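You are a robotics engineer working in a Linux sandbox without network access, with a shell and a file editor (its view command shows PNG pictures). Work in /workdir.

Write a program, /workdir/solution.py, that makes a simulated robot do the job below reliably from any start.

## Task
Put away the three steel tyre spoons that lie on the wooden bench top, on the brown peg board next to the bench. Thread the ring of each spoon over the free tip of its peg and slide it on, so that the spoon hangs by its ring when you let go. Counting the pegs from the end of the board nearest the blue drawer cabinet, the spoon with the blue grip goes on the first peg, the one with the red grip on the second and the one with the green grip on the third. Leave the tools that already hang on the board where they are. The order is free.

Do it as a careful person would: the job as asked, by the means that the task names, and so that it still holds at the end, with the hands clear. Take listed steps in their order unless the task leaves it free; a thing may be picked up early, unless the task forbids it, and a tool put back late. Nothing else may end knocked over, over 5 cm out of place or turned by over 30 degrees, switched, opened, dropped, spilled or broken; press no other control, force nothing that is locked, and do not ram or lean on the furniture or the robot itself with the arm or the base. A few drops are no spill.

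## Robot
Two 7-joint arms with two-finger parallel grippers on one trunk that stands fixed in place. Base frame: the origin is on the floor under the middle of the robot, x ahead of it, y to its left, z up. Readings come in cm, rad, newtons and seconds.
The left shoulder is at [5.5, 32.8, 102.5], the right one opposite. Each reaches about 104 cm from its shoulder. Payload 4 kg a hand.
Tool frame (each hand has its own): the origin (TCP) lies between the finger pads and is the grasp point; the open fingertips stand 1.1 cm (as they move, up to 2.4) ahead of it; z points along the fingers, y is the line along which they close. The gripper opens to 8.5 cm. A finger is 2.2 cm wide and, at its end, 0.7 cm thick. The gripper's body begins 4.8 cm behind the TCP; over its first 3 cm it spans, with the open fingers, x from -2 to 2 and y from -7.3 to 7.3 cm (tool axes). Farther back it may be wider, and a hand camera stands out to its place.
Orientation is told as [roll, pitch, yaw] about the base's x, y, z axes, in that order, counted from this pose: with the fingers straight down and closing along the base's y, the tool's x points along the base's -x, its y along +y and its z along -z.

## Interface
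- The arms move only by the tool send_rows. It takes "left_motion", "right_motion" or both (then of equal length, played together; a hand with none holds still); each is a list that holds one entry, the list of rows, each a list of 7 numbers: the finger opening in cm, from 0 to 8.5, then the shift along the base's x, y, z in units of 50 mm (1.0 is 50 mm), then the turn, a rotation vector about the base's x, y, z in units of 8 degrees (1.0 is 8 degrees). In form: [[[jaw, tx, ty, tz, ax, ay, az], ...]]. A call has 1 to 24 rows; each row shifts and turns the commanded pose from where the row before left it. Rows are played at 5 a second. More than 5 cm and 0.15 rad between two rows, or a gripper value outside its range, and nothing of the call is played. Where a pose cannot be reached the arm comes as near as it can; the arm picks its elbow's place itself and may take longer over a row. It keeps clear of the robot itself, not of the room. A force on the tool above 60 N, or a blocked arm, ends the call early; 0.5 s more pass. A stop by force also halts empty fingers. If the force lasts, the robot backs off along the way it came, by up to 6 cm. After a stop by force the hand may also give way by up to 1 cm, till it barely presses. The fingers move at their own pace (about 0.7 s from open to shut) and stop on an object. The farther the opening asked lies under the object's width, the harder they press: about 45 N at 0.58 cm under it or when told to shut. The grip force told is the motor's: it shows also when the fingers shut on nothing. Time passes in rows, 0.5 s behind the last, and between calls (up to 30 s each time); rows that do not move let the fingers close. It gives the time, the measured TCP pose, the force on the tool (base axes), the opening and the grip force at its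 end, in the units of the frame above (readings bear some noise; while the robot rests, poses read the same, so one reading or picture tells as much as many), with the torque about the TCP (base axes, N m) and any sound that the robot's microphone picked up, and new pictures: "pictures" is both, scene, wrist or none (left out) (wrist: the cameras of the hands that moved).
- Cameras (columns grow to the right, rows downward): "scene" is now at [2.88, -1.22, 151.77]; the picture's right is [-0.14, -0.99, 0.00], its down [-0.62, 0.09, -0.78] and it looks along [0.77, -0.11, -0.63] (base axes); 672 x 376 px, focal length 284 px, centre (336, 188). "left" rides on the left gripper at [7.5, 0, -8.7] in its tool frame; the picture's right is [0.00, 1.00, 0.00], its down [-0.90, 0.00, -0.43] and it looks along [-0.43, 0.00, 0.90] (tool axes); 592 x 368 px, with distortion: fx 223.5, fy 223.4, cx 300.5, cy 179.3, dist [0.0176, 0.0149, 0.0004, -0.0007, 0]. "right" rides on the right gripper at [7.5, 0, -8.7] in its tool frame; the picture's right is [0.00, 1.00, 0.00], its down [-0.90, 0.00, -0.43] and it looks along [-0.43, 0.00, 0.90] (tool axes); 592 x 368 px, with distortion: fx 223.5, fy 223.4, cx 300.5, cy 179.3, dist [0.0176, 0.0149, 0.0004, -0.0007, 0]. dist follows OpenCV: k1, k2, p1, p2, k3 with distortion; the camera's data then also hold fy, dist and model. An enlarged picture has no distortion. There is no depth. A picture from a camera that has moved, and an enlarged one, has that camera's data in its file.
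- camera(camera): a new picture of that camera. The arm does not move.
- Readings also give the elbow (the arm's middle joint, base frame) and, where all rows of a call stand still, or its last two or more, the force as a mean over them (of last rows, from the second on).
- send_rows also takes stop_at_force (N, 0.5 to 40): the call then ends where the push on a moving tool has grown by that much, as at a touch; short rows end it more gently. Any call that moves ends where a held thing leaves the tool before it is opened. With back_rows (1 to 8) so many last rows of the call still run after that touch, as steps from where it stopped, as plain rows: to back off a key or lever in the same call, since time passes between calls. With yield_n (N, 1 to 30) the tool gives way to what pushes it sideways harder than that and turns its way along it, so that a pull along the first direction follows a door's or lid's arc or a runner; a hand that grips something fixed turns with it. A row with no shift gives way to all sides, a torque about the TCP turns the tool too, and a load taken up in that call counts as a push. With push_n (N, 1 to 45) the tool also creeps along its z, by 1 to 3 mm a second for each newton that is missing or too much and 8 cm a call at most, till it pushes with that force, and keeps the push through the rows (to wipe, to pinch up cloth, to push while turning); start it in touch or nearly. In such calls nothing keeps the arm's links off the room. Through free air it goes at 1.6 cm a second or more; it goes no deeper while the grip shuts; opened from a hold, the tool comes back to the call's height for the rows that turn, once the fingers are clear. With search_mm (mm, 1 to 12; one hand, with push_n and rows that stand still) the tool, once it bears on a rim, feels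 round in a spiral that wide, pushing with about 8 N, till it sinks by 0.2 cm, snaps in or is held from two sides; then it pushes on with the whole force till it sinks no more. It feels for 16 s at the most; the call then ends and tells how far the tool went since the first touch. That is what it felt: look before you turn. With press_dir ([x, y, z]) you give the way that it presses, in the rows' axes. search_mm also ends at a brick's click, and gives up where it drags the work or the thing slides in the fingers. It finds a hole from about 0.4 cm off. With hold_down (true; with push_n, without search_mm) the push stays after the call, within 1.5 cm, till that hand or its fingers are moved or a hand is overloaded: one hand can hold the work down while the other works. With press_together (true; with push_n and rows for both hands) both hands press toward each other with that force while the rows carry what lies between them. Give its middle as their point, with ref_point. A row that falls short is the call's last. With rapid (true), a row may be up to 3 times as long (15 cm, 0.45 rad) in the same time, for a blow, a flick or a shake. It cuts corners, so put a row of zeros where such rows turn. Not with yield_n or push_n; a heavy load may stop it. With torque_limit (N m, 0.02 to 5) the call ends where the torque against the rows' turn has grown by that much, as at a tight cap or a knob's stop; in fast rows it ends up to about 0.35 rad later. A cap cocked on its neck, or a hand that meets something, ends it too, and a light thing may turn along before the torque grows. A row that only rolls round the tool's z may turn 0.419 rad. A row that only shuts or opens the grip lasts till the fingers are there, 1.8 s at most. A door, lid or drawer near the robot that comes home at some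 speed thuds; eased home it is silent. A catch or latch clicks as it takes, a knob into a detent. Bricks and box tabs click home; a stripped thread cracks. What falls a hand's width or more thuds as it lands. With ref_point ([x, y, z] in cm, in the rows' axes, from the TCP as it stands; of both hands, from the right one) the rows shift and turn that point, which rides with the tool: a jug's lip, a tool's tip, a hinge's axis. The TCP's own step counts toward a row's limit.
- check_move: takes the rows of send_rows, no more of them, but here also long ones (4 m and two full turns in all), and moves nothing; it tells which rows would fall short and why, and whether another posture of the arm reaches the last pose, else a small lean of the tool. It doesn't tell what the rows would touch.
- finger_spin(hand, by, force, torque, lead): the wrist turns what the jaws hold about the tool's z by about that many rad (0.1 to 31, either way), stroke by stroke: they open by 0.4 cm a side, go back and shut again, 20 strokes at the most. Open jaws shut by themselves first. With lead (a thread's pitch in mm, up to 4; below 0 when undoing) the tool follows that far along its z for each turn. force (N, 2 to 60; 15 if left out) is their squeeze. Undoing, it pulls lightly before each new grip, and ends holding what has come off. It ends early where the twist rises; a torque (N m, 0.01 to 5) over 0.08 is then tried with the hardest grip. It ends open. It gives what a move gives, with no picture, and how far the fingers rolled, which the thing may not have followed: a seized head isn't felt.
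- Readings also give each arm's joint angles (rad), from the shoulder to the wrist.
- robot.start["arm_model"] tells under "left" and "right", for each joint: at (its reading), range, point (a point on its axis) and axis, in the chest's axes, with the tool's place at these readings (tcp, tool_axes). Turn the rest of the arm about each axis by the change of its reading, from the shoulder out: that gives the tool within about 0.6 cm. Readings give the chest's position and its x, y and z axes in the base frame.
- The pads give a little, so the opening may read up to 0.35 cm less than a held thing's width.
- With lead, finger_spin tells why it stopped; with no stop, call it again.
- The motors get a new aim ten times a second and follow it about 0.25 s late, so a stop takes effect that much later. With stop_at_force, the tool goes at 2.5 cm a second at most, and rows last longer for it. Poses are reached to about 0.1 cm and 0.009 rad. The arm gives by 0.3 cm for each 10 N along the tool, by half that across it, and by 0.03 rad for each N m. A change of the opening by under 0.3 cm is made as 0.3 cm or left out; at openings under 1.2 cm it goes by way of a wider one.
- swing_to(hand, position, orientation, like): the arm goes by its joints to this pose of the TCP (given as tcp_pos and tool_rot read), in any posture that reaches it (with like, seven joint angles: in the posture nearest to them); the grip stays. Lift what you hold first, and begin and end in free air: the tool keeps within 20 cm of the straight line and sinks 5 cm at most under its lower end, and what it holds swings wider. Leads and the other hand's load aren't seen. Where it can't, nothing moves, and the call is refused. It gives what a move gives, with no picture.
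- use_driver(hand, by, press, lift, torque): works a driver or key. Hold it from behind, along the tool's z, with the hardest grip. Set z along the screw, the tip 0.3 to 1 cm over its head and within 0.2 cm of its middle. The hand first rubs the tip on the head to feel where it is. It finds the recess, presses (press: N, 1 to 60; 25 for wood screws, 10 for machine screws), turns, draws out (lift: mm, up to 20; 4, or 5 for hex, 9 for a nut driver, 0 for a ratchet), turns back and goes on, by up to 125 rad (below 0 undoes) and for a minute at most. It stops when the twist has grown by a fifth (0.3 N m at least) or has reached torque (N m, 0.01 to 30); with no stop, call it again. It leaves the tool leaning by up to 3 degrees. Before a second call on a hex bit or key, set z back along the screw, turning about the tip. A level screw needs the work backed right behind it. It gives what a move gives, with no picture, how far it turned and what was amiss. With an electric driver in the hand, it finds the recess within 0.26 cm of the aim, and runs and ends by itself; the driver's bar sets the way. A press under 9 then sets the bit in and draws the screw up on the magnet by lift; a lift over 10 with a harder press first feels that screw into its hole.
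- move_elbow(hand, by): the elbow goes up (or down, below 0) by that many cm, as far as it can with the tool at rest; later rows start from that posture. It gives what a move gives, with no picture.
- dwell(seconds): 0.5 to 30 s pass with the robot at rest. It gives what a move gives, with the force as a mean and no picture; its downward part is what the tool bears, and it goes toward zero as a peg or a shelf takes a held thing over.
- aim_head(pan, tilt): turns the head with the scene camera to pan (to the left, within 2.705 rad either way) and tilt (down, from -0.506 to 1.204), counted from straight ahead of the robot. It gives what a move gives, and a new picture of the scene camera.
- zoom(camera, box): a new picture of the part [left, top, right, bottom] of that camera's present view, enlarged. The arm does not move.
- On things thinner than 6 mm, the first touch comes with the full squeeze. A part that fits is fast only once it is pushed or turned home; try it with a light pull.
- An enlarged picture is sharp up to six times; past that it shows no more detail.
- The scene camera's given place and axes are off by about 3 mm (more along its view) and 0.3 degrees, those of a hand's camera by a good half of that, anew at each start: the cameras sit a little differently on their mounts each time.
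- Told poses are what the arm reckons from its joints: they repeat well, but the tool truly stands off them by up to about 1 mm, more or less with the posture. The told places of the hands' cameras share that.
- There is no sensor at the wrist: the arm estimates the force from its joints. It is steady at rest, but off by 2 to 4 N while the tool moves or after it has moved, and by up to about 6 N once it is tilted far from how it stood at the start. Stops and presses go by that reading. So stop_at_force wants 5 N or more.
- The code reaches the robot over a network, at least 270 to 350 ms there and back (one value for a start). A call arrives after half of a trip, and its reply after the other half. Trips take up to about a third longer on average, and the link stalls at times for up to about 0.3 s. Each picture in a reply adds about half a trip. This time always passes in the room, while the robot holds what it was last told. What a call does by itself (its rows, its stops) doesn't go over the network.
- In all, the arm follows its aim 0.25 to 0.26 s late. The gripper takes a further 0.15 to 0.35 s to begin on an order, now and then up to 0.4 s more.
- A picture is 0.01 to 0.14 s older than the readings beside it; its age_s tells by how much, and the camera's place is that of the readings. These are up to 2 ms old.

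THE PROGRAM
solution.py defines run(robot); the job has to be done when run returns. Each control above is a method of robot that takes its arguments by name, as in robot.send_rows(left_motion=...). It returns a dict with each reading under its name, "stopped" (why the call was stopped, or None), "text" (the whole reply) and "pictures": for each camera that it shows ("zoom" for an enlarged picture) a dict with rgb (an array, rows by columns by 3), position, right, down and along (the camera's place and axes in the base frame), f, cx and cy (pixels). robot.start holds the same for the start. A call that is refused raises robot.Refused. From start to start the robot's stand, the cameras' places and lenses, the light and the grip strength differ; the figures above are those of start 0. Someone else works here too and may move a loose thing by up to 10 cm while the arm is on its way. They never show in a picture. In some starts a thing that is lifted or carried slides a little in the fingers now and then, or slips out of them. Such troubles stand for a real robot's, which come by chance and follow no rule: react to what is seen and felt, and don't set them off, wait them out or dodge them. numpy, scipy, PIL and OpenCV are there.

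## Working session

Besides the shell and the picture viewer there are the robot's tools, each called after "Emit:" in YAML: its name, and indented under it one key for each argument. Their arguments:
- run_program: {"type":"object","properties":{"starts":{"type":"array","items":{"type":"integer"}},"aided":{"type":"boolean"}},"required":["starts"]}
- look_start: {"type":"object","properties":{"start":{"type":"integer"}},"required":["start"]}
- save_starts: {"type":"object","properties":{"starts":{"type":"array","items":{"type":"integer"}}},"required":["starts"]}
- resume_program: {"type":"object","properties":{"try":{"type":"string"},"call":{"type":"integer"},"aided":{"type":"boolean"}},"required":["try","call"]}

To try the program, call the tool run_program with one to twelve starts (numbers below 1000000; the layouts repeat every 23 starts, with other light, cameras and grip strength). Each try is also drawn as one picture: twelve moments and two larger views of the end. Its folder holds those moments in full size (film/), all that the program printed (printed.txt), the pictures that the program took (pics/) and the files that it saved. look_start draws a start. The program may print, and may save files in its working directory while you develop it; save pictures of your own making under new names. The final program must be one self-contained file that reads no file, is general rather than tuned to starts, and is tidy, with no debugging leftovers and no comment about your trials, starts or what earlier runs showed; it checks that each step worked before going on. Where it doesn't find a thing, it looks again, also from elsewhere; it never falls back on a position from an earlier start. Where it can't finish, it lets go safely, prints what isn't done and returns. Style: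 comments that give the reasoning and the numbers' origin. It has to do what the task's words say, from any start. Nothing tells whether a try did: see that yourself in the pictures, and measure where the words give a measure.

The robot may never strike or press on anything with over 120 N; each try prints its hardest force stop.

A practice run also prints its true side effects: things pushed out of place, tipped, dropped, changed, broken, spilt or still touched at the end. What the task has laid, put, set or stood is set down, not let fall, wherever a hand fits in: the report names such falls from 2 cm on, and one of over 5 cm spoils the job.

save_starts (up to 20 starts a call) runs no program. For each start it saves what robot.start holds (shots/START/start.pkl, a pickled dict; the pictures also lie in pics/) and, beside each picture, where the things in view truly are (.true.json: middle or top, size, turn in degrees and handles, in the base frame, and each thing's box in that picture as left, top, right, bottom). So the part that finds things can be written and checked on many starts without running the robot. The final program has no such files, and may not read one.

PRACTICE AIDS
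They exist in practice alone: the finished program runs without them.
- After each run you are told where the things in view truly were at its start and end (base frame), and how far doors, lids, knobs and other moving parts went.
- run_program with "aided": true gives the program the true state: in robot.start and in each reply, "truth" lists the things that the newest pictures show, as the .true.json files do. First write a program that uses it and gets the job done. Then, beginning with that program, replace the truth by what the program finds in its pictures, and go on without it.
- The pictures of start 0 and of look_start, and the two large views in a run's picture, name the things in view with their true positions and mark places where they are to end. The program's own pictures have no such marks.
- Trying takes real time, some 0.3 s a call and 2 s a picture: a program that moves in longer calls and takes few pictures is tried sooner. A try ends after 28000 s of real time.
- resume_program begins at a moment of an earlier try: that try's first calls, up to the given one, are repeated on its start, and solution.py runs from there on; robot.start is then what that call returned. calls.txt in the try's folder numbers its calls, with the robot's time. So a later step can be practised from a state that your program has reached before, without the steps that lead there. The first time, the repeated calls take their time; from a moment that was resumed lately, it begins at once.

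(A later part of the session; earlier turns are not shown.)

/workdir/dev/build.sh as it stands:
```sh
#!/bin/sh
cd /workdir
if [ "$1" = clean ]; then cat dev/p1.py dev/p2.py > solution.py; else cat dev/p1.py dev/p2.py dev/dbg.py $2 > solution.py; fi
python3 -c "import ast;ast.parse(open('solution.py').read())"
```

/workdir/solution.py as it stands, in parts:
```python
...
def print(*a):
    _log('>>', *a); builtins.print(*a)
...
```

```bash
cd /workdir; dev/build.sh clean && cp solution.py dev/final_candidate4.py && awk 'length>120{print FILENAME": "FNR}' solution.py; python3 - <<'E'
import ast,re
s=open('/workdir/solution.py').read(); t=ast.parse(s)
names=[n.name for n in ast.walk(t) if isinstance(n,(ast.FunctionDef,ast.ClassDef))]+[x.id for n in t.body if isinstance(n,ast.Assign) for tt in n.targets for x in ast.walk(tt) if isinstance(x,ast.Name)]
print([n for n in names if len(re.findall(r'\b'+n+r'\b',s))<2])
for f in ast.walk(t):
    if isinstance(f,ast.FunctionDef):
        st={x.id for x in ast.walk(f) if isinstance(x,ast.Name) and isinstance(x.ctx,ast.Store)}|{a.arg for a in f.args.args}
        ld={x.id for x in ast.walk(f) if isinstance(x,ast.Name) and isinstance(x.ctx,ast.Load)}
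        if st-ld-{'_','self'}: print(f.name,st-ld)
E
sed -n '/^def find_cabinets/,/^# ---/p' solution.py; md5sum solution.py
```

```text
['run']
def find_cabinets(view, middle):
    """The foot of the drawer cabinets, where the wood about the spoons' middle ends; or None."""
    # A map of the bench top in cells of 0.5, with its rows running away from the robot.
    cells = middle[:2] + np.moveaxis(np.mgrid[-30:55:0.5, -35:35:0.5], 0, -1)
    points = np.concatenate([cells, np.full_like(cells[..., :1], middle[2] - GRIP_HALF)], axis=-1)
    # Wood is redder than the rag, and even its knots are less red than the red cabinet.
    redness = view.sample(view.log[..., 0] - view.log[..., 1], points)
    wood = ndimage.binary_opening((view.sample(view.blueness, points) < BROWN) & (redness > 0.12) & (redness < 0.6))
    labels, _ = ndimage.label(wood)
    bench = wood & (labels == np.argmax(np.bincount(labels[wood], minlength=1)))
    far = np.array([cells[np.flatnonzero(bench[:, column])[-1], column]
                    for column in np.flatnonzero((bench.sum(axis=0) > 10) & ~bench[-2])])
    if len(far) < 40:                   # under 20 cm of edge gives no direction to speak of
        return None
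    # Medians pass over the columns where something hides the wood, as long as these are the fewer.
    half = len(far) // 2
    spans = far[half:2 * half] - far[:half]
    toward = unit(np.array([1.0, -np.median(spans[:, 0] / spans[:, 1]), 0.0]))
    distances = far @ toward[:2]
    distance = np.median(distances)
    return Cabinets(toward, distance) if np.median(np.abs(distances - distance)) < 1.5 else None


# ----------------------------------------------------------------------------------------- pegs
d94e7ad8fffaa7bbd40aedff503387dc  solution.py
```

Emit:
run_program:
  starts: [150,8123]

```text
start 150: the program ran to its end; ended at 318 s after 157 calls; force stops 0; side effects: none; picture: runs/033_start150/film.png
truly, at the start (base frame, cm): kart tyre spoon middle [33.0, -3.1, 86.5], turned 0.0 degrees; third peg top [80.9, -59.1, 138.3], turned -90.0 degrees; kart tyre spoon middle [40.9, 17.0, 86.5], turned 90.0 degrees; second peg top [80.9, -50.5, 138.3], turned -90.0 degrees; kart tyre spoon middle [48.6, -8.0, 86.5], turned 90.0 degrees; first peg top [80.9, -41.9, 138.3], turned -90.0 degrees; shop rag middle [40.8, 35.2, 86.1], its own corners [[50.7, 24.8, 86.1], [51.3, 44.5, 86.1], [31.4, 45.2, 86.1], [30.8, 25.5, 86.1]], 100% lying open; black valve cap drawer middle [75.3, 40.0, 114.5], slid to 0.0 (shut 0.0, open 14.0); green valve cap drawer middle [75.3, 26.5, 114.5], slid to 0.0 (shut 0.0, open 14.0); seventy millimetre extension drawer middle [75.3, 40.0, 106.0], slid to 0.0 (shut 0.0, open 14.0); snap-in stem drawer middle [75.3, 26.5, 106.0], slid to 0.0 (shut 0.0, open 14.0); chrome bolt drawer middle [75.3, 40.0, 97.5], slid to 0.0 (shut 0.0, open 14.0); black bolt drawer middle [75.3, 26.5, 97.5], slid to 0.0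 (shut 0.0, open 14.0); fifty millimetre extension drawer middle [75.3, -14.0, 114.5], slid to -0.0 (shut 0.0, open 14.0); silver valve cap drawer middle [75.3, 13.0, 114.5], slid to 0.0 (shut 0.0, open 14.0); black nut drawer middle [75.3, -14.0, 106.0], slid to 0.0 (shut 0.0, open 14.0)
truly, at the end (base frame, cm): kart tyre spoon middle [81.2, -59.1, 123.4], turned 90.0 degrees; third peg top [80.9, -59.1, 138.3], turned -90.0 degrees; kart tyre spoon middle [81.1, -50.5, 127.1], turned 90.0 degrees; second peg top [80.9, -50.5, 138.3], turned -90.0 degrees; kart tyre spoon middle [81.1, -41.9, 125.9], turned 90.0 degrees; first peg top [80.9, -41.9, 138.3], turned -90.0 degrees; shop rag middle [40.8, 35.2, 86.1], its own corners [[50.7, 24.8, 86.1], [51.3, 44.5, 86.1], [31.4, 45.2, 86.1], [30.8, 25.5, 86.1]], 100% lying open; hub ring middle [38.0, 74.7, 86.5], turned -90.0 degrees; fifty millimetre extension drawer middle [75.3, -14.0, 114.5], slid to -0.0 (shut 0.0, open 14.0); hub nut spanner middle [81.5, -67.7, 122.3], turned -90.0 degrees; black nut drawer middle [75.3, -14.0, 106.0], slid to 0.0 (shut 0.0, open 14.0)
truly, parts that move: black valve cap drawer slides from 0 (shut) to 140 (open) mm: 0 at the start, 0 to 0 on the way, 0 at the end; green valve cap drawer slides from 0 (shut) to 140 (open) mm: 0 at the start, 0 to 0 on the way, 0 at the end; seventy millimetre extension drawer slides from 0 (shut) to 140 (open) mm: 0 at the start, 0 to 0 on the way, 0 at the end; snap-in stem drawer slides from 0 (shut) to 140 (open) mm: 0 at the start, 0 to 0 on the way, 0 at the end; chrome bolt drawer slides from 0 (shut) to 140 (open) mm: 0 at the start, 0 to 0 on the way, 0 at the end; black bolt drawer slides from 0 (shut) to 140 (open) mm: 0 at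 the start, 0 to 0 on the way, 0 at the end; fifty millimetre extension drawer slides from 0 (shut) to 140 (open) mm: -0 at the start, -0 to -0 on the way, -0 at the end; silver valve cap drawer slides from 0 (shut) to 140 (open) mm: 0 at the start, 0 to 0 on the way, 0 at the end
blue spoon: it no longer lies where it did
The blue spoon hangs on peg 1.
The red spoon hangs on peg 2.
The green spoon hangs on peg 3.

start 8123: the program ran to its end; ended at 428 s after 209 calls; force stops 0; side effects: none; picture: runs/033_start8123/film.png
truly, at the start (base frame, cm): kart tyre spoon middle [28.0, 1.9, 86.5], turned 0.0 degrees; third peg top [75.9, -54.1, 138.3], turned -90.0 degrees; kart tyre spoon middle [35.9, 22.0, 86.5], turned 90.0 degrees; second peg top [75.9, -45.5, 138.3], turned -90.0 degrees; kart tyre spoon middle [43.6, -3.0, 86.5], turned 90.0 degrees; first peg top [75.9, -36.9, 138.3], turned -90.0 degrees; shop rag middle [35.8, 40.2, 86.1], its own corners [[45.7, 29.8, 86.1], [46.3, 49.5, 86.1], [26.4, 50.2, 86.1], [25.8, 30.5, 86.1]], 100% lying open; green valve cap drawer middle [70.3, 31.5, 114.5], slid to 0.0 (shut 0.0, open 14.0); snap-in stem drawer middle [70.3, 31.5, 106.0], slid to 0.0 (shut 0.0, open 14.0); black valve cap drawer middle [70.3, 45.0, 114.5], slid to 0.0 (shut 0.0, open 14.0); seventy millimetre extension drawer middle [70.3, 45.0, 106.0], slid to 0.0 (shut 0.0, open 14.0); wheel bolt middle [69.8, 32.2, 97.8], turned -104.0 degrees; black bolt drawer middle [70.3, 31.5, 97.5], slid to 0.0 (shut 0.0, open 14.0); silver valve cap drawer middle [70.3, 18.0, 114.5], slid to 0.0 (shut 0.0, open 14.0); clamp-in stem drawer middle [70.3, 18.0, 106.0], slid to 0.0 (shut 0.0, open 14.0); wheel bolt middle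 [69.8, 45.4, 97.8], turned -90.0 degrees
truly, at the end (base frame, cm): kart tyre spoon middle [76.1, -54.1, 123.4], turned 90.0 degrees; third peg top [75.9, -54.1, 138.3], turned -90.0 degrees; kart tyre spoon middle [76.0, -45.5, 127.1], turned 90.0 degrees; second peg top [75.9, -45.5, 138.3], turned -90.0 degrees; kart tyre spoon middle [76.0, -36.9, 125.9], turned 90.0 degrees; first peg top [75.9, -36.9, 138.3], turned -90.0 degrees; shop rag middle [35.8, 40.2, 86.1], its own corners [[45.7, 29.8, 86.1], [46.3, 49.5, 86.1], [26.4, 50.2, 86.1], [25.8, 30.5, 86.1]], 100% lying open; hub nut spanner middle [76.5, -62.7, 122.3], turned -90.0 degrees; hub ring middle [33.0, 79.7, 86.5], turned -90.0 degrees; fifty millimetre extension drawer middle [70.3, -9.0, 114.5], slid to -0.0 (shut 0.0, open 14.0); black valve cap drawer middle [70.3, 45.0, 114.5], slid to 0.0 (shut 0.0, open 14.0)
truly, parts that move: green valve cap drawer slides from 0 (shut) to 140 (open) mm: 0 at the start, 0 to 0 on the way, 0 at the end; snap-in stem drawer slides from 0 (shut) to 140 (open) mm: 0 at the start, 0 to 0 on the way, 0 at the end; black valve cap drawer slides from 0 (shut) to 140 (open) mm: 0 at the start, 0 to 0 on the way, 0 at the end; seventy millimetre extension drawer slides from 0 (shut) to 140 (open) mm: 0 at the start, 0 to 0 on the way, 0 at the end; black bolt drawer slides from 0 (shut) to 140 (open) mm: 0 at the start, 0 to 0 on the way, 0 at the end; silver valve cap drawer slides from 0 (shut) to 140 (open) mm: 0 at the start, 0 to 0 on the way, 0 at the end; clamp-in stem drawer slides from 0 (shut) to 140 (open) mm: 0 at the start, 0 to 0 on the way, 0 at the end; fifty millimetre extension drawer slides from 0 (shut) to 140 (open) mm: -0 at the start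, -0 to -0 on the way, -0 at the end
red spoon: its grip no longer shows between the pads
green spoon: a move was stopped (stopped in row 9 (right hand): the held thing left the tool; the commanded pose is now the measured one)
green spoon: its grip no longer shows between the pads
While clearing the right hand: a move was stopped (stopped in row 9 (right hand): the held thing left the tool; the commanded pose is now the measured one)
The blue spoon hangs on peg 1.
The red spoon hangs on peg 2.
The green spoon hangs on peg 3.
```

Emit:
run_program:
  starts: [333,777,1234,3001,6174,9973,16180,33333,57721,141421,271828,808080]

```text
start 333: the program ran to its end; ended at 376 s after 182 calls; force stops 0; side effects: none; picture: runs/034_start333/film.png
truly, at the start (base frame, cm): kart tyre spoon middle [33.0, 1.9, 86.5], turned 0.0 degrees; third peg top [80.9, -54.1, 138.3], turned -90.0 degrees; kart tyre spoon middle [40.9, 22.0, 86.5], turned 90.0 degrees; second peg top [80.9, -45.5, 138.3], turned -90.0 degrees; kart tyre spoon middle [48.6, -3.0, 86.5], turned 90.0 degrees; first peg top [80.9, -36.9, 138.3], turned -90.0 degrees; shop rag middle [40.8, 40.2, 86.1], its own corners [[50.7, 29.8, 86.1], [51.3, 49.5, 86.1], [31.4, 50.2, 86.1], [30.8, 30.5, 86.1]], 100% lying open; green valve cap drawer middle [75.3, 31.5, 114.5], slid to 0.0 (shut 0.0, open 14.0); snap-in stem drawer middle [75.3, 31.5, 106.0], slid to 0.0 (shut 0.0, open 14.0); black valve cap drawer middle [75.3, 45.0, 114.5], slid to 0.0 (shut 0.0, open 14.0); seventy millimetre extension drawer middle [75.3, 45.0, 106.0], slid to -0.0 (shut 0.0, open 14.0); black bolt drawer middle [75.3, 31.5, 97.5], slid to 0.0 (shut 0.0, open 14.0); silver valve cap drawer middle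 [75.3, 18.0, 114.5], slid to 0.0 (shut 0.0, open 14.0); clamp-in stem drawer middle [75.3, 18.0, 106.0], slid to 0.0 (shut 0.0, open 14.0); chrome bolt drawer middle [75.3, 45.0, 97.5], slid to 0.0 (shut 0.0, open 14.0); wheel stud middle [74.9, 17.1, 98.1], turned -83.0 degrees
truly, at the end (base frame, cm): kart tyre spoon middle [81.1, -54.1, 123.4], turned 90.0 degrees; third peg top [80.9, -54.1, 138.3], turned -90.0 degrees; kart tyre spoon middle [81.1, -45.5, 127.1], turned 90.0 degrees; second peg top [80.9, -45.5, 138.3], turned -90.0 degrees; kart tyre spoon middle [81.0, -36.9, 125.9], turned 90.0 degrees; first peg top [80.9, -36.9, 138.3], turned -90.0 degrees; shop rag middle [40.8, 40.2, 86.1], its own corners [[50.7, 29.8, 86.1], [51.3, 49.5, 86.1], [31.4, 50.2, 86.1], [30.8, 30.5, 86.1]], 100% lying open; hub nut spanner middle [81.5, -62.7, 122.3], turned -90.0 degrees; hub ring middle [38.0, 79.7, 86.5], turned -90.0 degrees; fifty millimetre extension drawer middle [75.3, -9.0, 114.5], slid to 0.0 (shut 0.0, open 14.0)
truly, parts that move: green valve cap drawer slides from 0 (shut) to 140 (open) mm: 0 at the start, 0 to 0 on the way, 0 at the end; snap-in stem drawer slides from 0 (shut) to 140 (open) mm: 0 at the start, 0 to 0 on the way, 0 at the end; black valve cap drawer slides from 0 (shut) to 140 (open) mm: 0 at the start, 0 to 0 on the way, 0 at the end; seventy millimetre extension drawer slides from 0 (shut) to 140 (open) mm: -0 at the start, -0 to -0 on the way, -0 at the end; black bolt drawer slides from 0 (shut) to 140 (open) mm: 0 at the start, 0 to 0 on the way, 0 at the end; silver valve cap drawer slides from 0 (shut) to 140 (open) mm: 0 at the start, 0 to 0 on the way, 0 at the end; clamp-in stem drawer slides from 0 (shut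) to 140 (open) mm: 0 at the start, 0 to 0 on the way, 0 at the end; chrome bolt drawer slides from 0 (shut) to 140 (open) mm: 0 at the start, 0 to 0 on the way, 0 at the end
green spoon: a move was stopped (stopped in row 4 (right hand): the held thing left the tool; the commanded pose is now the measured one)
green spoon: its grip no longer shows between the pads
While clearing the right hand: a move was stopped (stopped in row 15 (right hand): the held thing left the tool; the commanded pose is now the measured one)
green spoon: a move was stopped (stopped in row 4 (right hand): the held thing left the tool; the commanded pose is now the measured one)
The blue spoon hangs on peg 1.
The red spoon hangs on peg 2.
The green spoon hangs on peg 3.

start 777: the program ran to its end; ended at 485 s after 229 calls; force stops 0; side effects: none; picture: runs/034_start777/film.png
truly, at the start (base frame, cm): kart tyre spoon middle [28.0, 1.9, 86.5], turned 0.0 degrees; third peg top [75.9, -54.1, 138.3], turned -90.0 degrees; kart tyre spoon middle [35.9, 22.0, 86.5], turned 90.0 degrees; second peg top [75.9, -45.5, 138.3], turned -90.0 degrees; kart tyre spoon middle [43.6, -3.0, 86.5], turned 90.0 degrees; first peg top [75.9, -36.9, 138.3], turned -90.0 degrees; shop rag middle [35.8, 40.2, 86.1], its own corners [[45.7, 29.8, 86.1], [46.3, 49.5, 86.1], [26.4, 50.2, 86.1], [25.8, 30.5, 86.1]], 100% lying open; green valve cap drawer middle [70.3, 31.5, 114.5], slid to 0.0 (shut 0.0, open 14.0); snap-in stem drawer middle [70.3, 31.5, 106.0], slid to 0.0 (shut 0.0, open 14.0); black valve cap drawer middle [70.3, 45.0, 114.5], slid to 0.0 (shut 0.0, open 14.0); seventy millimetre extension drawer middle [70.3, 45.0, 106.0], slid to -0.0 (shut 0.0, open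 14.0); black bolt drawer middle [70.3, 31.5, 97.5], slid to 0.0 (shut 0.0, open 14.0); silver valve cap drawer middle [70.3, 18.0, 114.5], slid to 0.0 (shut 0.0, open 14.0); clamp-in stem drawer middle [70.3, 18.0, 106.0], slid to 0.0 (shut 0.0, open 14.0); wheel bolt middle [69.8, 45.4, 97.8], turned -90.0 degrees; chrome bolt drawer middle [70.3, 45.0, 97.5], slid to 0.0 (shut 0.0, open 14.0)
truly, at the end (base frame, cm): kart tyre spoon middle [76.0, -54.1, 123.4], turned 90.0 degrees; third peg top [75.9, -54.1, 138.3], turned -90.0 degrees; kart tyre spoon middle [76.1, -45.5, 127.1], turned 90.0 degrees; second peg top [75.9, -45.5, 138.3], turned -90.0 degrees; kart tyre spoon middle [76.1, -36.9, 125.9], turned 90.0 degrees; first peg top [75.9, -36.9, 138.3], turned -90.0 degrees; shop rag middle [35.8, 40.2, 86.1], its own corners [[45.7, 29.8, 86.1], [46.3, 49.5, 86.1], [26.4, 50.2, 86.1], [25.8, 30.5, 86.1]], 100% lying open; hub nut spanner middle [76.5, -62.7, 122.3], turned -90.0 degrees; hub ring middle [33.0, 79.7, 86.5], turned -90.0 degrees; fifty millimetre extension drawer middle [70.3, -9.0, 114.5], slid to -0.0 (shut 0.0, open 14.0); black valve cap drawer middle [70.3, 45.0, 114.5], slid to 0.0 (shut 0.0, open 14.0)
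truly, parts that move: green valve cap drawer slides from 0 (shut) to 140 (open) mm: 0 at the start, 0 to 0 on the way, 0 at the end; snap-in stem drawer slides from 0 (shut) to 140 (open) mm: 0 at the start, 0 to 0 on the way, 0 at the end; black valve cap drawer slides from 0 (shut) to 140 (open) mm: 0 at the start, 0 to 0 on the way, 0 at the end; seventy millimetre extension drawer slides from 0 (shut) to 140 (open) mm: -0 at the start, -0 to -0 on the way, -0 at the end; black bolt drawer slides from 0 (shut) to 140 (open) mm: 0 at the start, 0 to 0 on the way, 0 at the end; silver valve cap drawer slides from 0 (shut) to 140 (open) mm: 0 at the start, 0 to 0 on the way, 0 at the end; clamp-in stem drawer slides from 0 (shut) to 140 (open) mm: 0 at the start, 0 to 0 on the way, 0 at the end; chrome bolt drawer slides from 0 (shut) to 140 (open) mm: 0 at the start, 0 to 0 on the way, 0 at the end
red spoon: its grip no longer shows between the pads
blue spoon: its grip no longer shows between the pads
green spoon: a move was stopped (stopped in row 12 (right hand): the held thing left the tool; the commanded pose is now the measured one)
green spoon: a move was stopped (stopped in row 11 (right hand): the held thing left the tool; the commanded pose is now the measured one)
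The blue spoon hangs on peg 1.
The red spoon hangs on peg 2.
The green spoon hangs on peg 3.

start 1234: the program ran to its end; ended at 444 s after 209 calls; force stops 0; side effects: none; picture: runs/034_start1234/film.png
truly, at the start (base frame, cm): kart tyre spoon middle [33.0, -3.1, 86.5], turned 0.0 degrees; third peg top [80.9, -59.1, 138.3], turned -90.0 degrees; kart tyre spoon middle [40.9, 17.0, 86.5], turned 90.0 degrees; second peg top [80.9, -50.5, 138.3], turned -90.0 degrees; kart tyre spoon middle [48.6, -8.0, 86.5], turned 90.0 degrees; first peg top [80.9, -41.9, 138.3], turned -90.0 degrees; shop rag middle [40.8, 35.2, 86.1], its own corners [[50.7, 24.8, 86.1], [51.3, 44.5, 86.1], [31.4, 45.2, 86.1], [30.8, 25.5, 86.1]], 100% lying open; black valve cap drawer middle [75.3, 40.0, 114.5], slid to 0.0 (shut 0.0, open 14.0); green valve cap drawer middle [75.3, 26.5, 114.5], slid to 0.0 (shut 0.0, open 14.0); seventy millimetre extension drawer middle [75.3, 40.0, 106.0], slid to 0.0 (shut 0.0, open 14.0); snap-in stem drawer middle [75.3, 26.5, 106.0], slid to 0.0 (shut 0.0, open 14.0); chrome bolt drawer middle [75.3, 40.0, 97.5], slid to 0.0 (shut 0.0, open 14.0); black bolt drawer middle [75.3, 26.5, 97.5], slid to 0.0 (shut 0.0, open 14.0); fifty millimetre extension drawer middle [75.3, -14.0, 114.5], slid to 0.0 (shut 0.0, open 14.0); silver valve cap drawer middle [75.3, 13.0, 114.5], slid to 0.0 (shut 0.0, open 14.0); black nut drawer middle [75.3, -14.0, 106.0], slid to 0.0 (shut 0.0, open 14.0)
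truly, at the end (base frame, cm): kart tyre spoon middle [81.0, -59.1, 123.4], turned 90.0 degrees; third peg top [80.9, -59.1, 138.3], turned -90.0 degrees; kart tyre spoon middle [81.1, -50.5, 127.1], turned 90.0 degrees; second peg top [80.9, -50.5, 138.3], turned -90.0 degrees; kart tyre spoon middle [81.0, -41.9, 125.9], turned -90.0 degrees; first peg top [80.9, -41.9, 138.3], turned -90.0 degrees; shop rag middle [40.8, 35.2, 86.1], its own corners [[50.7, 24.8, 86.1], [51.3, 44.5, 86.1], [31.4, 45.2, 86.1], [30.8, 25.5, 86.1]], 100% lying open; hub ring middle [38.0, 74.7, 86.5], turned -90.0 degrees; fifty millimetre extension drawer middle [75.3, -14.0, 114.5], slid to 0.0 (shut 0.0, open 14.0); hub nut spanner middle [81.5, -67.7, 122.3], turned -90.0 degrees; black nut drawer middle [75.3, -14.0, 106.0], slid to 0.0 (shut 0.0, open 14.0)
truly, parts that move: black valve cap drawer slides from 0 (shut) to 140 (open) mm: 0 at the start, 0 to 0 on the way, 0 at the end; green valve cap drawer slides from 0 (shut) to 140 (open) mm: 0 at the start, 0 to 0 on the way, 0 at the end; seventy millimetre extension drawer slides from 0 (shut) to 140 (open) mm: 0 at the start, 0 to 0 on the way, 0 at the end; snap-in stem drawer slides from 0 (shut) to 140 (open) mm: 0 at the start, 0 to 0 on the way, 0 at the end; chrome bolt drawer slides from 0 (shut) to 140 (open) mm: 0 at the start, 0 to 0 on the way, 0 at the end; black bolt drawer slides from 0 (shut) to 140 (open) mm: 0 at the start, 0 to 0 on the way, 0 at the end; fifty millimetre extension drawer slides from 0 (shut) to 140 (open) mm: 0 at the start, 0 to 0 on the way, 0 at the end; silver valve cap drawer slides from 0 (shut) to 140 (open) mm: 0 at the start, 0 to 0 on the way, 0 at the end
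blue spoon: a move was stopped (stopped in row 4 (right hand): the held thing left the tool; the commanded pose is now the measured one)
blue spoon: a move was stopped (stopped in row 12 (right hand): the held thing left the tool; the commanded pose is now the measured one)
blue spoon: its grip no longer shows between the pads
The blue spoon hangs on peg 1.
The red spoon hangs on peg 2.
The green spoon hangs on peg 3.

start 3001: the program ran to its end; ended at 1123 s after 459 calls; force stops 0; side effects: none; picture: runs/034_start3001/film.png
truly, at the start (base frame, cm): kart tyre spoon middle [33.0, 1.9, 86.5], turned 0.0 degrees; third peg top [80.9, -54.1, 138.3], turned -90.0 degrees; kart tyre spoon middle [40.9, 22.0, 86.5], turned 90.0 degrees; second peg top [80.9, -45.5, 138.3], turned -90.0 degrees; kart tyre spoon middle [48.6, -3.0, 86.5], turned 90.0 degrees; first peg top [80.9, -36.9, 138.3], turned -90.0 degrees; shop rag middle [40.8, 40.2, 86.1], its own corners [[50.7, 29.8, 86.1], [51.3, 49.5, 86.1], [31.4, 50.2, 86.1], [30.8, 30.5, 86.1]], 100% lying open; green valve cap drawer middle [75.3, 31.5, 114.5], slid to 0.0 (shut 0.0, open 14.0); snap-in stem drawer middle [75.3, 31.5, 106.0], slid to 0.0 (shut 0.0, open 14.0); black valve cap drawer middle [75.3, 45.0, 114.5], slid to 0.0 (shut 0.0, open 14.0); seventy millimetre extension drawer middle [75.3, 45.0, 106.0], slid to -0.0 (shut 0.0, open 14.0); black bolt drawer middle [75.3, 31.5, 97.5], slid to 0.0 (shut 0.0, open 14.0); silver valve cap drawer middle [75.3, 18.0, 114.5], slid to 0.0 (shut 0.0, open 14.0); clamp-in stem drawer middle [75.3, 18.0, 106.0], slid to 0.0 (shut 0.0, open 14.0); chrome bolt drawer middle [75.3, 45.0, 97.5], slid to 0.0 (shut 0.0, open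 14.0); spare stud drawer middle [75.3, 18.0, 97.5], slid to 0.0 (shut 0.0, open 14.0)
truly, at the end (base frame, cm): kart tyre spoon middle [81.0, -54.1, 123.4], turned 90.0 degrees; third peg top [80.9, -54.1, 138.3], turned -90.0 degrees; kart tyre spoon middle [80.9, -45.5, 127.1], turned 90.0 degrees; second peg top [80.9, -45.5, 138.3], turned -90.0 degrees; kart tyre spoon middle [32.5, 23.7, 86.5], turned -80.0 degrees; first peg top [80.9, -36.9, 138.3], turned -90.0 degrees; shop rag middle [40.8, 40.2, 86.1], its own corners [[50.7, 29.8, 86.1], [51.3, 49.5, 86.1], [31.4, 50.2, 86.1], [30.8, 30.5, 86.1]], 100% lying open; hub nut spanner middle [81.5, -62.7, 122.3], turned -90.0 degrees; hub ring middle [38.0, 79.7, 86.5], turned -90.0 degrees; fifty millimetre extension drawer middle [75.3, -9.0, 114.5], slid to -0.0 (shut 0.0, open 14.0)
truly, parts that move: green valve cap drawer slides from 0 (shut) to 140 (open) mm: 0 at the start, 0 to 0 on the way, 0 at the end; snap-in stem drawer slides from 0 (shut) to 140 (open) mm: 0 at the start, 0 to 0 on the way, 0 at the end; black valve cap drawer slides from 0 (shut) to 140 (open) mm: 0 at the start, 0 to 0 on the way, 0 at the end; seventy millimetre extension drawer slides from 0 (shut) to 140 (open) mm: -0 at the start, -0 to -0 on the way, -0 at the end; black bolt drawer slides from 0 (shut) to 140 (open) mm: 0 at the start, 0 to 0 on the way, 0 at the end; silver valve cap drawer slides from 0 (shut) to 140 (open) mm: 0 at the start, 0 to 0 on the way, 0 at the end; clamp-in stem drawer slides from 0 (shut) to 140 (open) mm: 0 at the start, 0 to 0 on the way, 0 at the end; chrome bolt drawer slides from 0 (shut) to 140 (open) mm: 0 at the start, 0 to 0 on the way, 0 at the end
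blue spoon: it no longer lies where it did
blue spoon: a move was stopped (stopped in row 4 (right hand): the held thing left the tool; the commanded pose is now the measured one)
blue spoon: a move was stopped (stopped in row 10 (right hand): the held thing left the tool; the commanded pose is now the measured one)
blue spoon: a move was stopped (stopped in row 9 (right hand): the held thing left the tool; the commanded pose is now the measured one)
blue spoon: it sits too near the fingertips
While clearing the right hand: a move was stopped (stopped in row 12 (right hand): the held thing left the tool; the commanded pose is now the measured one)
While clearing the right hand: a move was stopped (stopped in row 15 (right hand): the held thing left the tool; the commanded pose is now the measured one)
blue spoon: it doesn't show under the hand
blue spoon: it doesn't show under the hand
blue spoon: it doesn't show under the hand
blue spoon: it doesn't show under the hand
blue spoon: it doesn't show under the hand
blue spoon: it doesn't show under the hand
blue spoon: it doesn't show under the hand
blue spoon: it doesn't show under the hand
blue spoon: it doesn't show under the hand
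blue spoon: it doesn't show under the hand
blue spoon: it doesn't show under the hand
blue spoon: it doesn't show under the hand
blue spoon: it doesn't show under the hand
blue spoon: it doesn't show under the hand
blue spoon: it doesn't show under the hand
blue spoon: it doesn't show under the hand
blue spoon: it doesn't show under the hand
blue spoon: it doesn't show under the hand
blue spoon: it doesn't show under the hand
blue spoon: it doesn't show under the hand
blue spoon: it doesn't show under the hand
blue spoon: it doesn't show under the hand
blue spoon: it doesn't show under the hand
blue spoon: it doesn't show under the hand
blue spoon: it doesn't show under the hand
blue spoon: it doesn't show under the hand
blue spoon: it doesn't show under the hand
blue spoon: it doesn't show under the hand
blue spoon: it doesn't show under the hand
blue spoon: it doesn't show under the hand
blue spoon: it doesn't show under the hand
blue spoon: it doesn't show under the hand
blue spoon: it doesn't show under the hand
blue spoon: it doesn't show under the hand
blue spoon: it doesn't show under the hand
Not done: the blue spoon is not on its peg.
The red spoon hangs on peg 2.
The green spoon hangs on peg 3.

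start 6174: the program ran to its end; ended at 261 s after 130 calls; force stops 0; side effects: none; picture: runs/034_start6174/film.png
truly, at the start (base frame, cm): kart tyre spoon middle [28.0, 1.9, 86.5], turned 0.0 degrees; third peg top [75.9, -54.1, 138.3], turned -90.0 degrees; kart tyre spoon middle [35.9, 22.0, 86.5], turned 90.0 degrees; second peg top [75.9, -45.5, 138.3], turned -90.0 degrees; kart tyre spoon middle [43.6, -3.0, 86.5], turned 90.0 degrees; first peg top [75.9, -36.9, 138.3], turned -90.0 degrees; shop rag middle [35.8, 40.2, 86.1], its own corners [[45.7, 29.8, 86.1], [46.3, 49.5, 86.1], [26.4, 50.2, 86.1], [25.8, 30.5, 86.1]], 100% lying open; green valve cap drawer middle [70.3, 31.5, 114.5], slid to 0.0 (shut 0.0, open 14.0); snap-in stem drawer middle [70.3, 31.5, 106.0], slid to 0.0 (shut 0.0, open 14.0); black valve cap drawer middle [70.3, 45.0, 114.5], slid to 0.0 (shut 0.0, open 14.0); seventy millimetre extension drawer middle [70.3, 45.0, 106.0], slid to 0.0 (shut 0.0, open 14.0); wheel bolt middle [69.8, 32.2, 97.8], turned -104.0 degrees; black bolt drawer middle [70.3, 31.5, 97.5], slid to 0.0 (shut 0.0, open 14.0); silver valve cap drawer middle [70.3, 18.0, 114.5], slid to 0.0 (shut 0.0, open 14.0); clamp-in stem drawer middle [70.3, 18.0, 106.0], slid to 0.0 (shut 0.0, open 14.0); wheel bolt middle [69.8, 45.4, 97.8], turned -90.0 degrees
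truly, at the end (base frame, cm): kart tyre spoon middle [75.9, -54.1, 123.4], turned 90.0 degrees; third peg top [75.9, -54.1, 138.3], turned -90.0 degrees; kart tyre spoon middle [76.0, -45.5, 127.1], turned 90.0 degrees; second peg top [75.9, -45.5, 138.3], turned -90.0 degrees; kart tyre spoon middle [76.1, -36.9, 125.9], turned 90.0 degrees; first peg top [75.9, -36.9, 138.3], turned -90.0 degrees; shop rag middle [35.8, 40.2, 86.1], its own corners [[45.7, 29.8, 86.1], [46.3, 49.5, 86.1], [26.4, 50.2, 86.1], [25.8, 30.5, 86.1]], 100% lying open; hub nut spanner middle [76.5, -62.7, 122.3], turned -90.0 degrees; hub ring middle [33.0, 79.7, 86.5], turned -90.0 degrees; fifty millimetre extension drawer middle [70.3, -9.0, 114.5], slid to -0.0 (shut 0.0, open 14.0); black valve cap drawer middle [70.3, 45.0, 114.5], slid to 0.0 (shut 0.0, open 14.0)
truly, parts that move: green valve cap drawer slides from 0 (shut) to 140 (open) mm: 0 at the start, 0 to 0 on the way, 0 at the end; snap-in stem drawer slides from 0 (shut) to 140 (open) mm: 0 at the start, 0 to 0 on the way, 0 at the end; black valve cap drawer slides from 0 (shut) to 140 (open) mm: 0 at the start, 0 to 0 on the way, 0 at the end; seventy millimetre extension drawer slides from 0 (shut) to 140 (open) mm: 0 at the start, 0 to 0 on the way, 0 at the end; black bolt drawer slides from 0 (shut) to 140 (open) mm: 0 at the start, 0 to 0 on the way, 0 at the end; silver valve cap drawer slides from 0 (shut) to 140 (open) mm: 0 at the start, 0 to 0 on the way, 0 at the end; clamp-in stem drawer slides from 0 (shut) to 140 (open) mm: 0 at the start, 0 to 0 on the way, 0 at the end; fifty millimetre extension drawer slides from 0 (shut) to 140 (open) mm: -0 at the start, -0 to -0 on the way, -0 at the end
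The blue spoon hangs on peg 1.
The red spoon hangs on peg 2.
The green spoon hangs on peg 3.

start 9973: the program ran to its end; ended at 274 s after 130 calls; force stops 0; side effects: none; picture: runs/034_start9973/film.png
truly, at the start (base frame, cm): kart tyre spoon middle [33.0, 1.9, 86.5], turned 0.0 degrees; third peg top [80.9, -54.1, 138.3], turned -90.0 degrees; kart tyre spoon middle [40.9, 22.0, 86.5], turned 90.0 degrees; second peg top [80.9, -45.5, 138.3], turned -90.0 degrees; kart tyre spoon middle [48.6, -3.0, 86.5], turned 90.0 degrees; first peg top [80.9, -36.9, 138.3], turned -90.0 degrees; shop rag middle [40.8, 40.2, 86.1], its own corners [[50.7, 29.8, 86.1], [51.3, 49.5, 86.1], [31.4, 50.2, 86.1], [30.8, 30.5, 86.1]], 100% lying open; green valve cap drawer middle [75.3, 31.5, 114.5], slid to 0.0 (shut 0.0, open 14.0); snap-in stem drawer middle [75.3, 31.5, 106.0], slid to 0.0 (shut 0.0, open 14.0); black valve cap drawer middle [75.3, 45.0, 114.5], slid to 0.0 (shut 0.0, open 14.0); seventy millimetre extension drawer middle [75.3, 45.0, 106.0], slid to 0.0 (shut 0.0, open 14.0); black bolt drawer middle [75.3, 31.5, 97.5], slid to 0.0 (shut 0.0, open 14.0); silver valve cap drawer middle [75.3, 18.0, 114.5], slid to 0.0 (shut 0.0, open 14.0); clamp-in stem drawer middle [75.3, 18.0, 106.0], slid to 0.0 (shut 0.0, open 14.0); chrome bolt drawer middle [75.3, 45.0, 97.5], slid to 0.0 (shut 0.0, open 14.0); wheel stud middle [74.9, 17.1, 98.1], turned -83.0 degrees
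truly, at the end (base frame, cm): kart tyre spoon middle [81.0, -54.1, 123.4], turned 90.0 degrees; third peg top [80.9, -54.1, 138.3], turned -90.0 degrees; kart tyre spoon middle [81.1, -45.5, 127.1], turned 90.0 degrees; second peg top [80.9, -45.5, 138.3], turned -90.0 degrees; kart tyre spoon middle [81.1, -36.9, 125.9], turned 91.0 degrees; first peg top [80.9, -36.9, 138.3], turned -90.0 degrees; shop rag middle [40.8, 40.2, 86.1], its own corners [[50.7, 29.8, 86.1], [51.3, 49.5, 86.1], [31.4, 50.2, 86.1], [30.8, 30.5, 86.1]], 100% lying open; hub nut spanner middle [81.5, -62.7, 122.3], turned -90.0 degrees; hub ring middle [38.0, 79.7, 86.5], turned -90.0 degrees; fifty millimetre extension drawer middle [75.3, -9.0, 114.5], slid to -0.0 (shut 0.0, open 14.0)
truly, parts that move: green valve cap drawer slides from 0 (shut) to 140 (open) mm: 0 at the start, 0 to 0 on the way, 0 at the end; snap-in stem drawer slides from 0 (shut) to 140 (open) mm: 0 at the start, 0 to 0 on the way, 0 at the end; black valve cap drawer slides from 0 (shut) to 140 (open) mm: 0 at the start, 0 to 0 on the way, 0 at the end; seventy millimetre extension drawer slides from 0 (shut) to 140 (open) mm: 0 at the start, 0 to 0 on the way, 0 at the end; black bolt drawer slides from 0 (shut) to 140 (open) mm: 0 at the start, 0 to 0 on the way, 0 at the end; silver valve cap drawer slides from 0 (shut) to 140 (open) mm: 0 at the start, 0 to 0 on the way, 0 at the end; clamp-in stem drawer slides from 0 (shut) to 140 (open) mm: 0 at the start, 0 to 0 on the way, 0 at the end; chrome bolt drawer slides from 0 (shut) to 140 (open) mm: 0 at the start, 0 to 0 on the way, 0 at the end
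The blue spoon hangs on peg 1.
The red spoon hangs on peg 2.
The green spoon hangs on peg 3.

start 16180: the program ran to its end; ended at 297 s after 145 calls; force stops 0; side effects: none; picture: runs/034_start16180/film.png
truly, at the start (base frame, cm): kart tyre spoon middle [33.0, 1.9, 86.5], turned 0.0 degrees; third peg top [80.9, -54.1, 138.3], turned -90.0 degrees; kart tyre spoon middle [40.9, 22.0, 86.5], turned 90.0 degrees; second peg top [80.9, -45.5, 138.3], turned -90.0 degrees; kart tyre spoon middle [48.6, -3.0, 86.5], turned 90.0 degrees; first peg top [80.9, -36.9, 138.3], turned -90.0 degrees; shop rag middle [40.8, 40.2, 86.1], its own corners [[50.7, 29.8, 86.1], [51.3, 49.5, 86.1], [31.4, 50.2, 86.1], [30.8, 30.5, 86.1]], 100% lying open; green valve cap drawer middle [75.3, 31.5, 114.5], slid to 0.0 (shut 0.0, open 14.0); snap-in stem drawer middle [75.3, 31.5, 106.0], slid to 0.0 (shut 0.0, open 14.0); black valve cap drawer middle [75.3, 45.0, 114.5], slid to 0.0 (shut 0.0, open 14.0); seventy millimetre extension drawer middle [75.3, 45.0, 106.0], slid to 0.0 (shut 0.0, open 14.0); black bolt drawer middle [75.3, 31.5, 97.5], slid to 0.0 (shut 0.0, open 14.0); silver valve cap drawer middle [75.3, 18.0, 114.5], slid to 0.0 (shut 0.0, open 14.0); clamp-in stem drawer middle [75.3, 18.0, 106.0], slid to 0.0 (shut 0.0, open 14.0); chrome bolt drawer middle [75.3, 45.0, 97.5], slid to 0.0 (shut 0.0, open 14.0); spare stud drawer middle [75.3, 18.0, 97.5], slid to 0.0 (shut 0.0, open 14.0)
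truly, at the end (base frame, cm): kart tyre spoon middle [81.2, -54.1, 123.4], turned 90.0 degrees; third peg top [80.9, -54.1, 138.3], turned -90.0 degrees; kart tyre spoon middle [81.2, -45.5, 127.1], turned 90.0 degrees; second peg top [80.9, -45.5, 138.3], turned -90.0 degrees; kart tyre spoon middle [81.2, -36.9, 125.9], turned 90.0 degrees; first peg top [80.9, -36.9, 138.3], turned -90.0 degrees; shop rag middle [40.8, 40.2, 86.1], its own corners [[50.7, 29.8, 86.1], [51.3, 49.5, 86.1], [31.4, 50.2, 86.1], [30.8, 30.5, 86.1]], 100% lying open; hub nut spanner middle [81.5, -62.7, 122.3], turned -90.0 degrees; hub ring middle [38.0, 79.7, 86.5], turned -90.0 degrees; fifty millimetre extension drawer middle [75.3, -9.0, 114.5], slid to -0.0 (shut 0.0, open 14.0)
truly, parts that move: green valve cap drawer slides from 0 (shut) to 140 (open) mm: 0 at the start, 0 to 0 on the way, 0 at the end; snap-in stem drawer slides from 0 (shut) to 140 (open) mm: 0 at the start, 0 to 0 on the way, 0 at the end; black valve cap drawer slides from 0 (shut) to 140 (open) mm: 0 at the start, 0 to 0 on the way, 0 at the end; seventy millimetre extension drawer slides from 0 (shut) to 140 (open) mm: 0 at the start, 0 to 0 on the way, 0 at the end; black bolt drawer slides from 0 (shut) to 140 (open) mm: 0 at the start, 0 to 0 on the way, 0 at the end; silver valve cap drawer slides from 0 (shut) to 140 (open) mm: 0 at the start, 0 to 0 on the way, 0 at the end; clamp-in stem drawer slides from 0 (shut) to 140 (open) mm: 0 at the start, 0 to 0 on the way, 0 at the end; chrome bolt drawer slides from 0 (shut) to 140 (open) mm: 0 at the start, 0 to 0 on the way, 0 at the end
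blue spoon: a move was stopped (stopped in row 4 (right hand): the held thing left the tool; the commanded pose is now the measured one)
The blue spoon hangs on peg 1.
The red spoon hangs on peg 2.
The green spoon hangs on peg 3.

start 33333: the program ran to its end; ended at 269 s after 130 calls; force stops 0; side effects: none; picture: runs/034_start33333/film.png
truly, at the start (base frame, cm): kart tyre spoon middle [33.0, -3.1, 86.5], turned 0.0 degrees; third peg top [80.9, -59.1, 138.3], turned -90.0 degrees; kart tyre spoon middle [40.9, 17.0, 86.5], turned 90.0 degrees; second peg top [80.9, -50.5, 138.3], turned -90.0 degrees; kart tyre spoon middle [48.6, -8.0, 86.5], turned 90.0 degrees; first peg top [80.9, -41.9, 138.3], turned -90.0 degrees; shop rag middle [40.8, 35.2, 86.1], its own corners [[50.7, 24.8, 86.1], [51.3, 44.5, 86.1], [31.4, 45.2, 86.1], [30.8, 25.5, 86.1]], 100% lying open; black valve cap drawer middle [75.3, 40.0, 114.5], slid to 0.0 (shut 0.0, open 14.0); green valve cap drawer middle [75.3, 26.5, 114.5], slid to 0.0 (shut 0.0, open 14.0); seventy millimetre extension drawer middle [75.3, 40.0, 106.0], slid to 0.0 (shut 0.0, open 14.0); snap-in stem drawer middle [75.3, 26.5, 106.0], slid to 0.0 (shut 0.0, open 14.0); chrome bolt drawer middle [75.3, 40.0, 97.5], slid to 0.0 (shut 0.0, open 14.0); black bolt drawer middle [75.3, 26.5, 97.5], slid to 0.0 (shut 0.0, open 14.0); fifty millimetre extension drawer middle [75.3, -14.0, 114.5], slid to -0.0 (shut 0.0, open 14.0); silver valve cap drawer middle [75.3, 13.0, 114.5], slid to 0.0 (shut 0.0, open 14.0); black nut drawer middle [75.3, -14.0, 106.0], slid to 0.0 (shut 0.0, open 14.0)
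truly, at the end (base frame, cm): kart tyre spoon middle [80.9, -59.1, 123.4], turned 90.0 degrees; third peg top [80.9, -59.1, 138.3], turned -90.0 degrees; kart tyre spoon middle [80.9, -50.5, 127.1], turned 89.0 degrees; second peg top [80.9, -50.5, 138.3], turned -90.0 degrees; kart tyre spoon middle [81.1, -41.9, 125.9], turned 90.0 degrees; first peg top [80.9, -41.9, 138.3], turned -90.0 degrees; shop rag middle [40.8, 35.2, 86.1], its own corners [[50.7, 24.8, 86.1], [51.3, 44.5, 86.1], [31.4, 45.2, 86.1], [30.8, 25.5, 86.1]], 100% lying open; hub ring middle [38.0, 74.7, 86.5], turned -90.0 degrees; fifty millimetre extension drawer middle [75.3, -14.0, 114.5], slid to -0.0 (shut 0.0, open 14.0); hub nut spanner middle [81.5, -67.7, 122.3], turned -90.0 degrees; black nut drawer middle [75.3, -14.0, 106.0], slid to 0.0 (shut 0.0, open 14.0)
truly, parts that move: black valve cap drawer slides from 0 (shut) to 140 (open) mm: 0 at the start, 0 to 0 on the way, 0 at the end; green valve cap drawer slides from 0 (shut) to 140 (open) mm: 0 at the start, 0 to 0 on the way, 0 at the end; seventy millimetre extension drawer slides from 0 (shut) to 140 (open) mm: 0 at the start, 0 to 0 on the way, 0 at the end; snap-in stem drawer slides from 0 (shut) to 140 (open) mm: 0 at the start, 0 to 0 on the way, 0 at the end; chrome bolt drawer slides from 0 (shut) to 140 (open) mm: 0 at the start, 0 to 0 on the way, 0 at the end; black bolt drawer slides from 0 (shut) to 140 (open) mm: 0 at the start, 0 to 0 on the way, 0 at the end; fifty millimetre extension drawer slides from 0 (shut) to 140 (open) mm: -0 at the start, -0 to -0 on the way, -0 at the end; silver valve cap drawer slides from 0 (shut) to 140 (open) mm: 0 at the start, 0 to 0 on the way, 0 at the end
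The blue spoon hangs on peg 1.
The red spoon hangs on peg 2.
The green spoon hangs on peg 3.

start 57721: the program ran to its end; ended at 277 s after 130 calls; force stops 0; side effects: none; picture: runs/034_start57721/film.png
truly, at the start (base frame, cm): kart tyre spoon middle [33.0, 1.9, 86.5], turned 0.0 degrees; third peg top [80.9, -54.1, 138.3], turned -90.0 degrees; kart tyre spoon middle [40.9, 22.0, 86.5], turned 90.0 degrees; second peg top [80.9, -45.5, 138.3], turned -90.0 degrees; kart tyre spoon middle [48.6, -3.0, 86.5], turned 90.0 degrees; first peg top [80.9, -36.9, 138.3], turned -90.0 degrees; shop rag middle [40.8, 40.2, 86.1], its own corners [[50.7, 29.8, 86.1], [51.3, 49.5, 86.1], [31.4, 50.2, 86.1], [30.8, 30.5, 86.1]], 100% lying open; green valve cap drawer middle [75.3, 31.5, 114.5], slid to 0.0 (shut 0.0, open 14.0); snap-in stem drawer middle [75.3, 31.5, 106.0], slid to 0.0 (shut 0.0, open 14.0); black valve cap drawer middle [75.3, 45.0, 114.5], slid to 0.0 (shut 0.0, open 14.0); seventy millimetre extension drawer middle [75.3, 45.0, 106.0], slid to 0.0 (shut 0.0, open 14.0); black bolt drawer middle [75.3, 31.5, 97.5], slid to 0.0 (shut 0.0, open 14.0); silver valve cap drawer middle [75.3, 18.0, 114.5], slid to 0.0 (shut 0.0, open 14.0); clamp-in stem drawer middle [75.3, 18.0, 106.0], slid to 0.0 (shut 0.0, open 14.0); chrome bolt drawer middle [75.3, 45.0, 97.5], slid to 0.0 (shut 0.0, open 14.0); spare stud drawer middle [75.3, 18.0, 97.5], slid to 0.0 (shut 0.0, open 14.0)
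truly, at the end (base frame, cm): kart tyre spoon middle [81.3, -54.1, 123.4], turned 91.0 degrees; third peg top [80.9, -54.1, 138.3], turned -90.0 degrees; kart tyre spoon middle [81.2, -45.5, 127.1], turned 90.0 degrees; second peg top [80.9, -45.5, 138.3], turned -90.0 degrees; kart tyre spoon middle [81.1, -36.9, 125.9], turned 90.0 degrees; first peg top [80.9, -36.9, 138.3], turned -90.0 degrees; shop rag middle [40.8, 40.2, 86.1], its own corners [[50.7, 29.8, 86.1], [51.3, 49.5, 86.1], [31.4, 50.2, 86.1], [30.8, 30.5, 86.1]], 100% lying open; hub nut spanner middle [81.5, -62.7, 122.3], turned -90.0 degrees; hub ring middle [38.0, 79.7, 86.5], turned -90.0 degrees; fifty millimetre extension drawer middle [75.3, -9.0, 114.5], slid to 0.0 (shut 0.0, open 14.0)
truly, parts that move: green valve cap drawer slides from 0 (shut) to 140 (open) mm: 0 at the start, 0 to 0 on the way, 0 at the end; snap-in stem drawer slides from 0 (shut) to 140 (open) mm: 0 at the start, 0 to 0 on the way, 0 at the end; black valve cap drawer slides from 0 (shut) to 140 (open) mm: 0 at the start, 0 to 0 on the way, 0 at the end; seventy millimetre extension drawer slides from 0 (shut) to 140 (open) mm: 0 at the start, 0 to 0 on the way, 0 at the end; black bolt drawer slides from 0 (shut) to 140 (open) mm: 0 at the start, 0 to 0 on the way, 0 at the end; silver valve cap drawer slides from 0 (shut) to 140 (open) mm: 0 at the start, 0 to 0 on the way, 0 at the end; clamp-in stem drawer slides from 0 (shut) to 140 (open) mm: 0 at the start, 0 to 0 on the way, 0 at the end; chrome bolt drawer slides from 0 (shut) to 140 (open) mm: 0 at the start, 0 to 0 on the way, 0 at the end
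The blue spoon hangs on peg 1.
The red spoon hangs on peg 2.
The green spoon hangs on peg 3.

start 141421: the program ran to its end; ended at 332 s after 158 calls; force stops 0; side effects: none; picture: runs/034_start141421/film.png
truly, at the start (base frame, cm): kart tyre spoon middle [33.0, 1.9, 86.5], turned 0.0 degrees; third peg top [80.9, -54.1, 138.3], turned -90.0 degrees; kart tyre spoon middle [40.9, 22.0, 86.5], turned 90.0 degrees; second peg top [80.9, -45.5, 138.3], turned -90.0 degrees; kart tyre spoon middle [48.6, -3.0, 86.5], turned 90.0 degrees; first peg top [80.9, -36.9, 138.3], turned -90.0 degrees; shop rag middle [40.8, 40.2, 86.1], its own corners [[50.7, 29.8, 86.1], [51.3, 49.5, 86.1], [31.4, 50.2, 86.1], [30.8, 30.5, 86.1]], 100% lying open; green valve cap drawer middle [75.3, 31.5, 114.5], slid to 0.0 (shut 0.0, open 14.0); snap-in stem drawer middle [75.3, 31.5, 106.0], slid to 0.0 (shut 0.0, open 14.0); black valve cap drawer middle [75.3, 45.0, 114.5], slid to 0.0 (shut 0.0, open 14.0); seventy millimetre extension drawer middle [75.3, 45.0, 106.0], slid to -0.0 (shut 0.0, open 14.0); black bolt drawer middle [75.3, 31.5, 97.5], slid to 0.0 (shut 0.0, open 14.0); silver valve cap drawer middle [75.3, 18.0, 114.5], slid to 0.0 (shut 0.0, open 14.0); clamp-in stem drawer middle [75.3, 18.0, 106.0], slid to 0.0 (shut 0.0, open 14.0); chrome bolt drawer middle [75.3, 45.0, 97.5], slid to 0.0 (shut 0.0, open 14.0); spare stud drawer middle [75.3, 18.0, 97.5], slid to 0.0 (shut 0.0, open 14.0)
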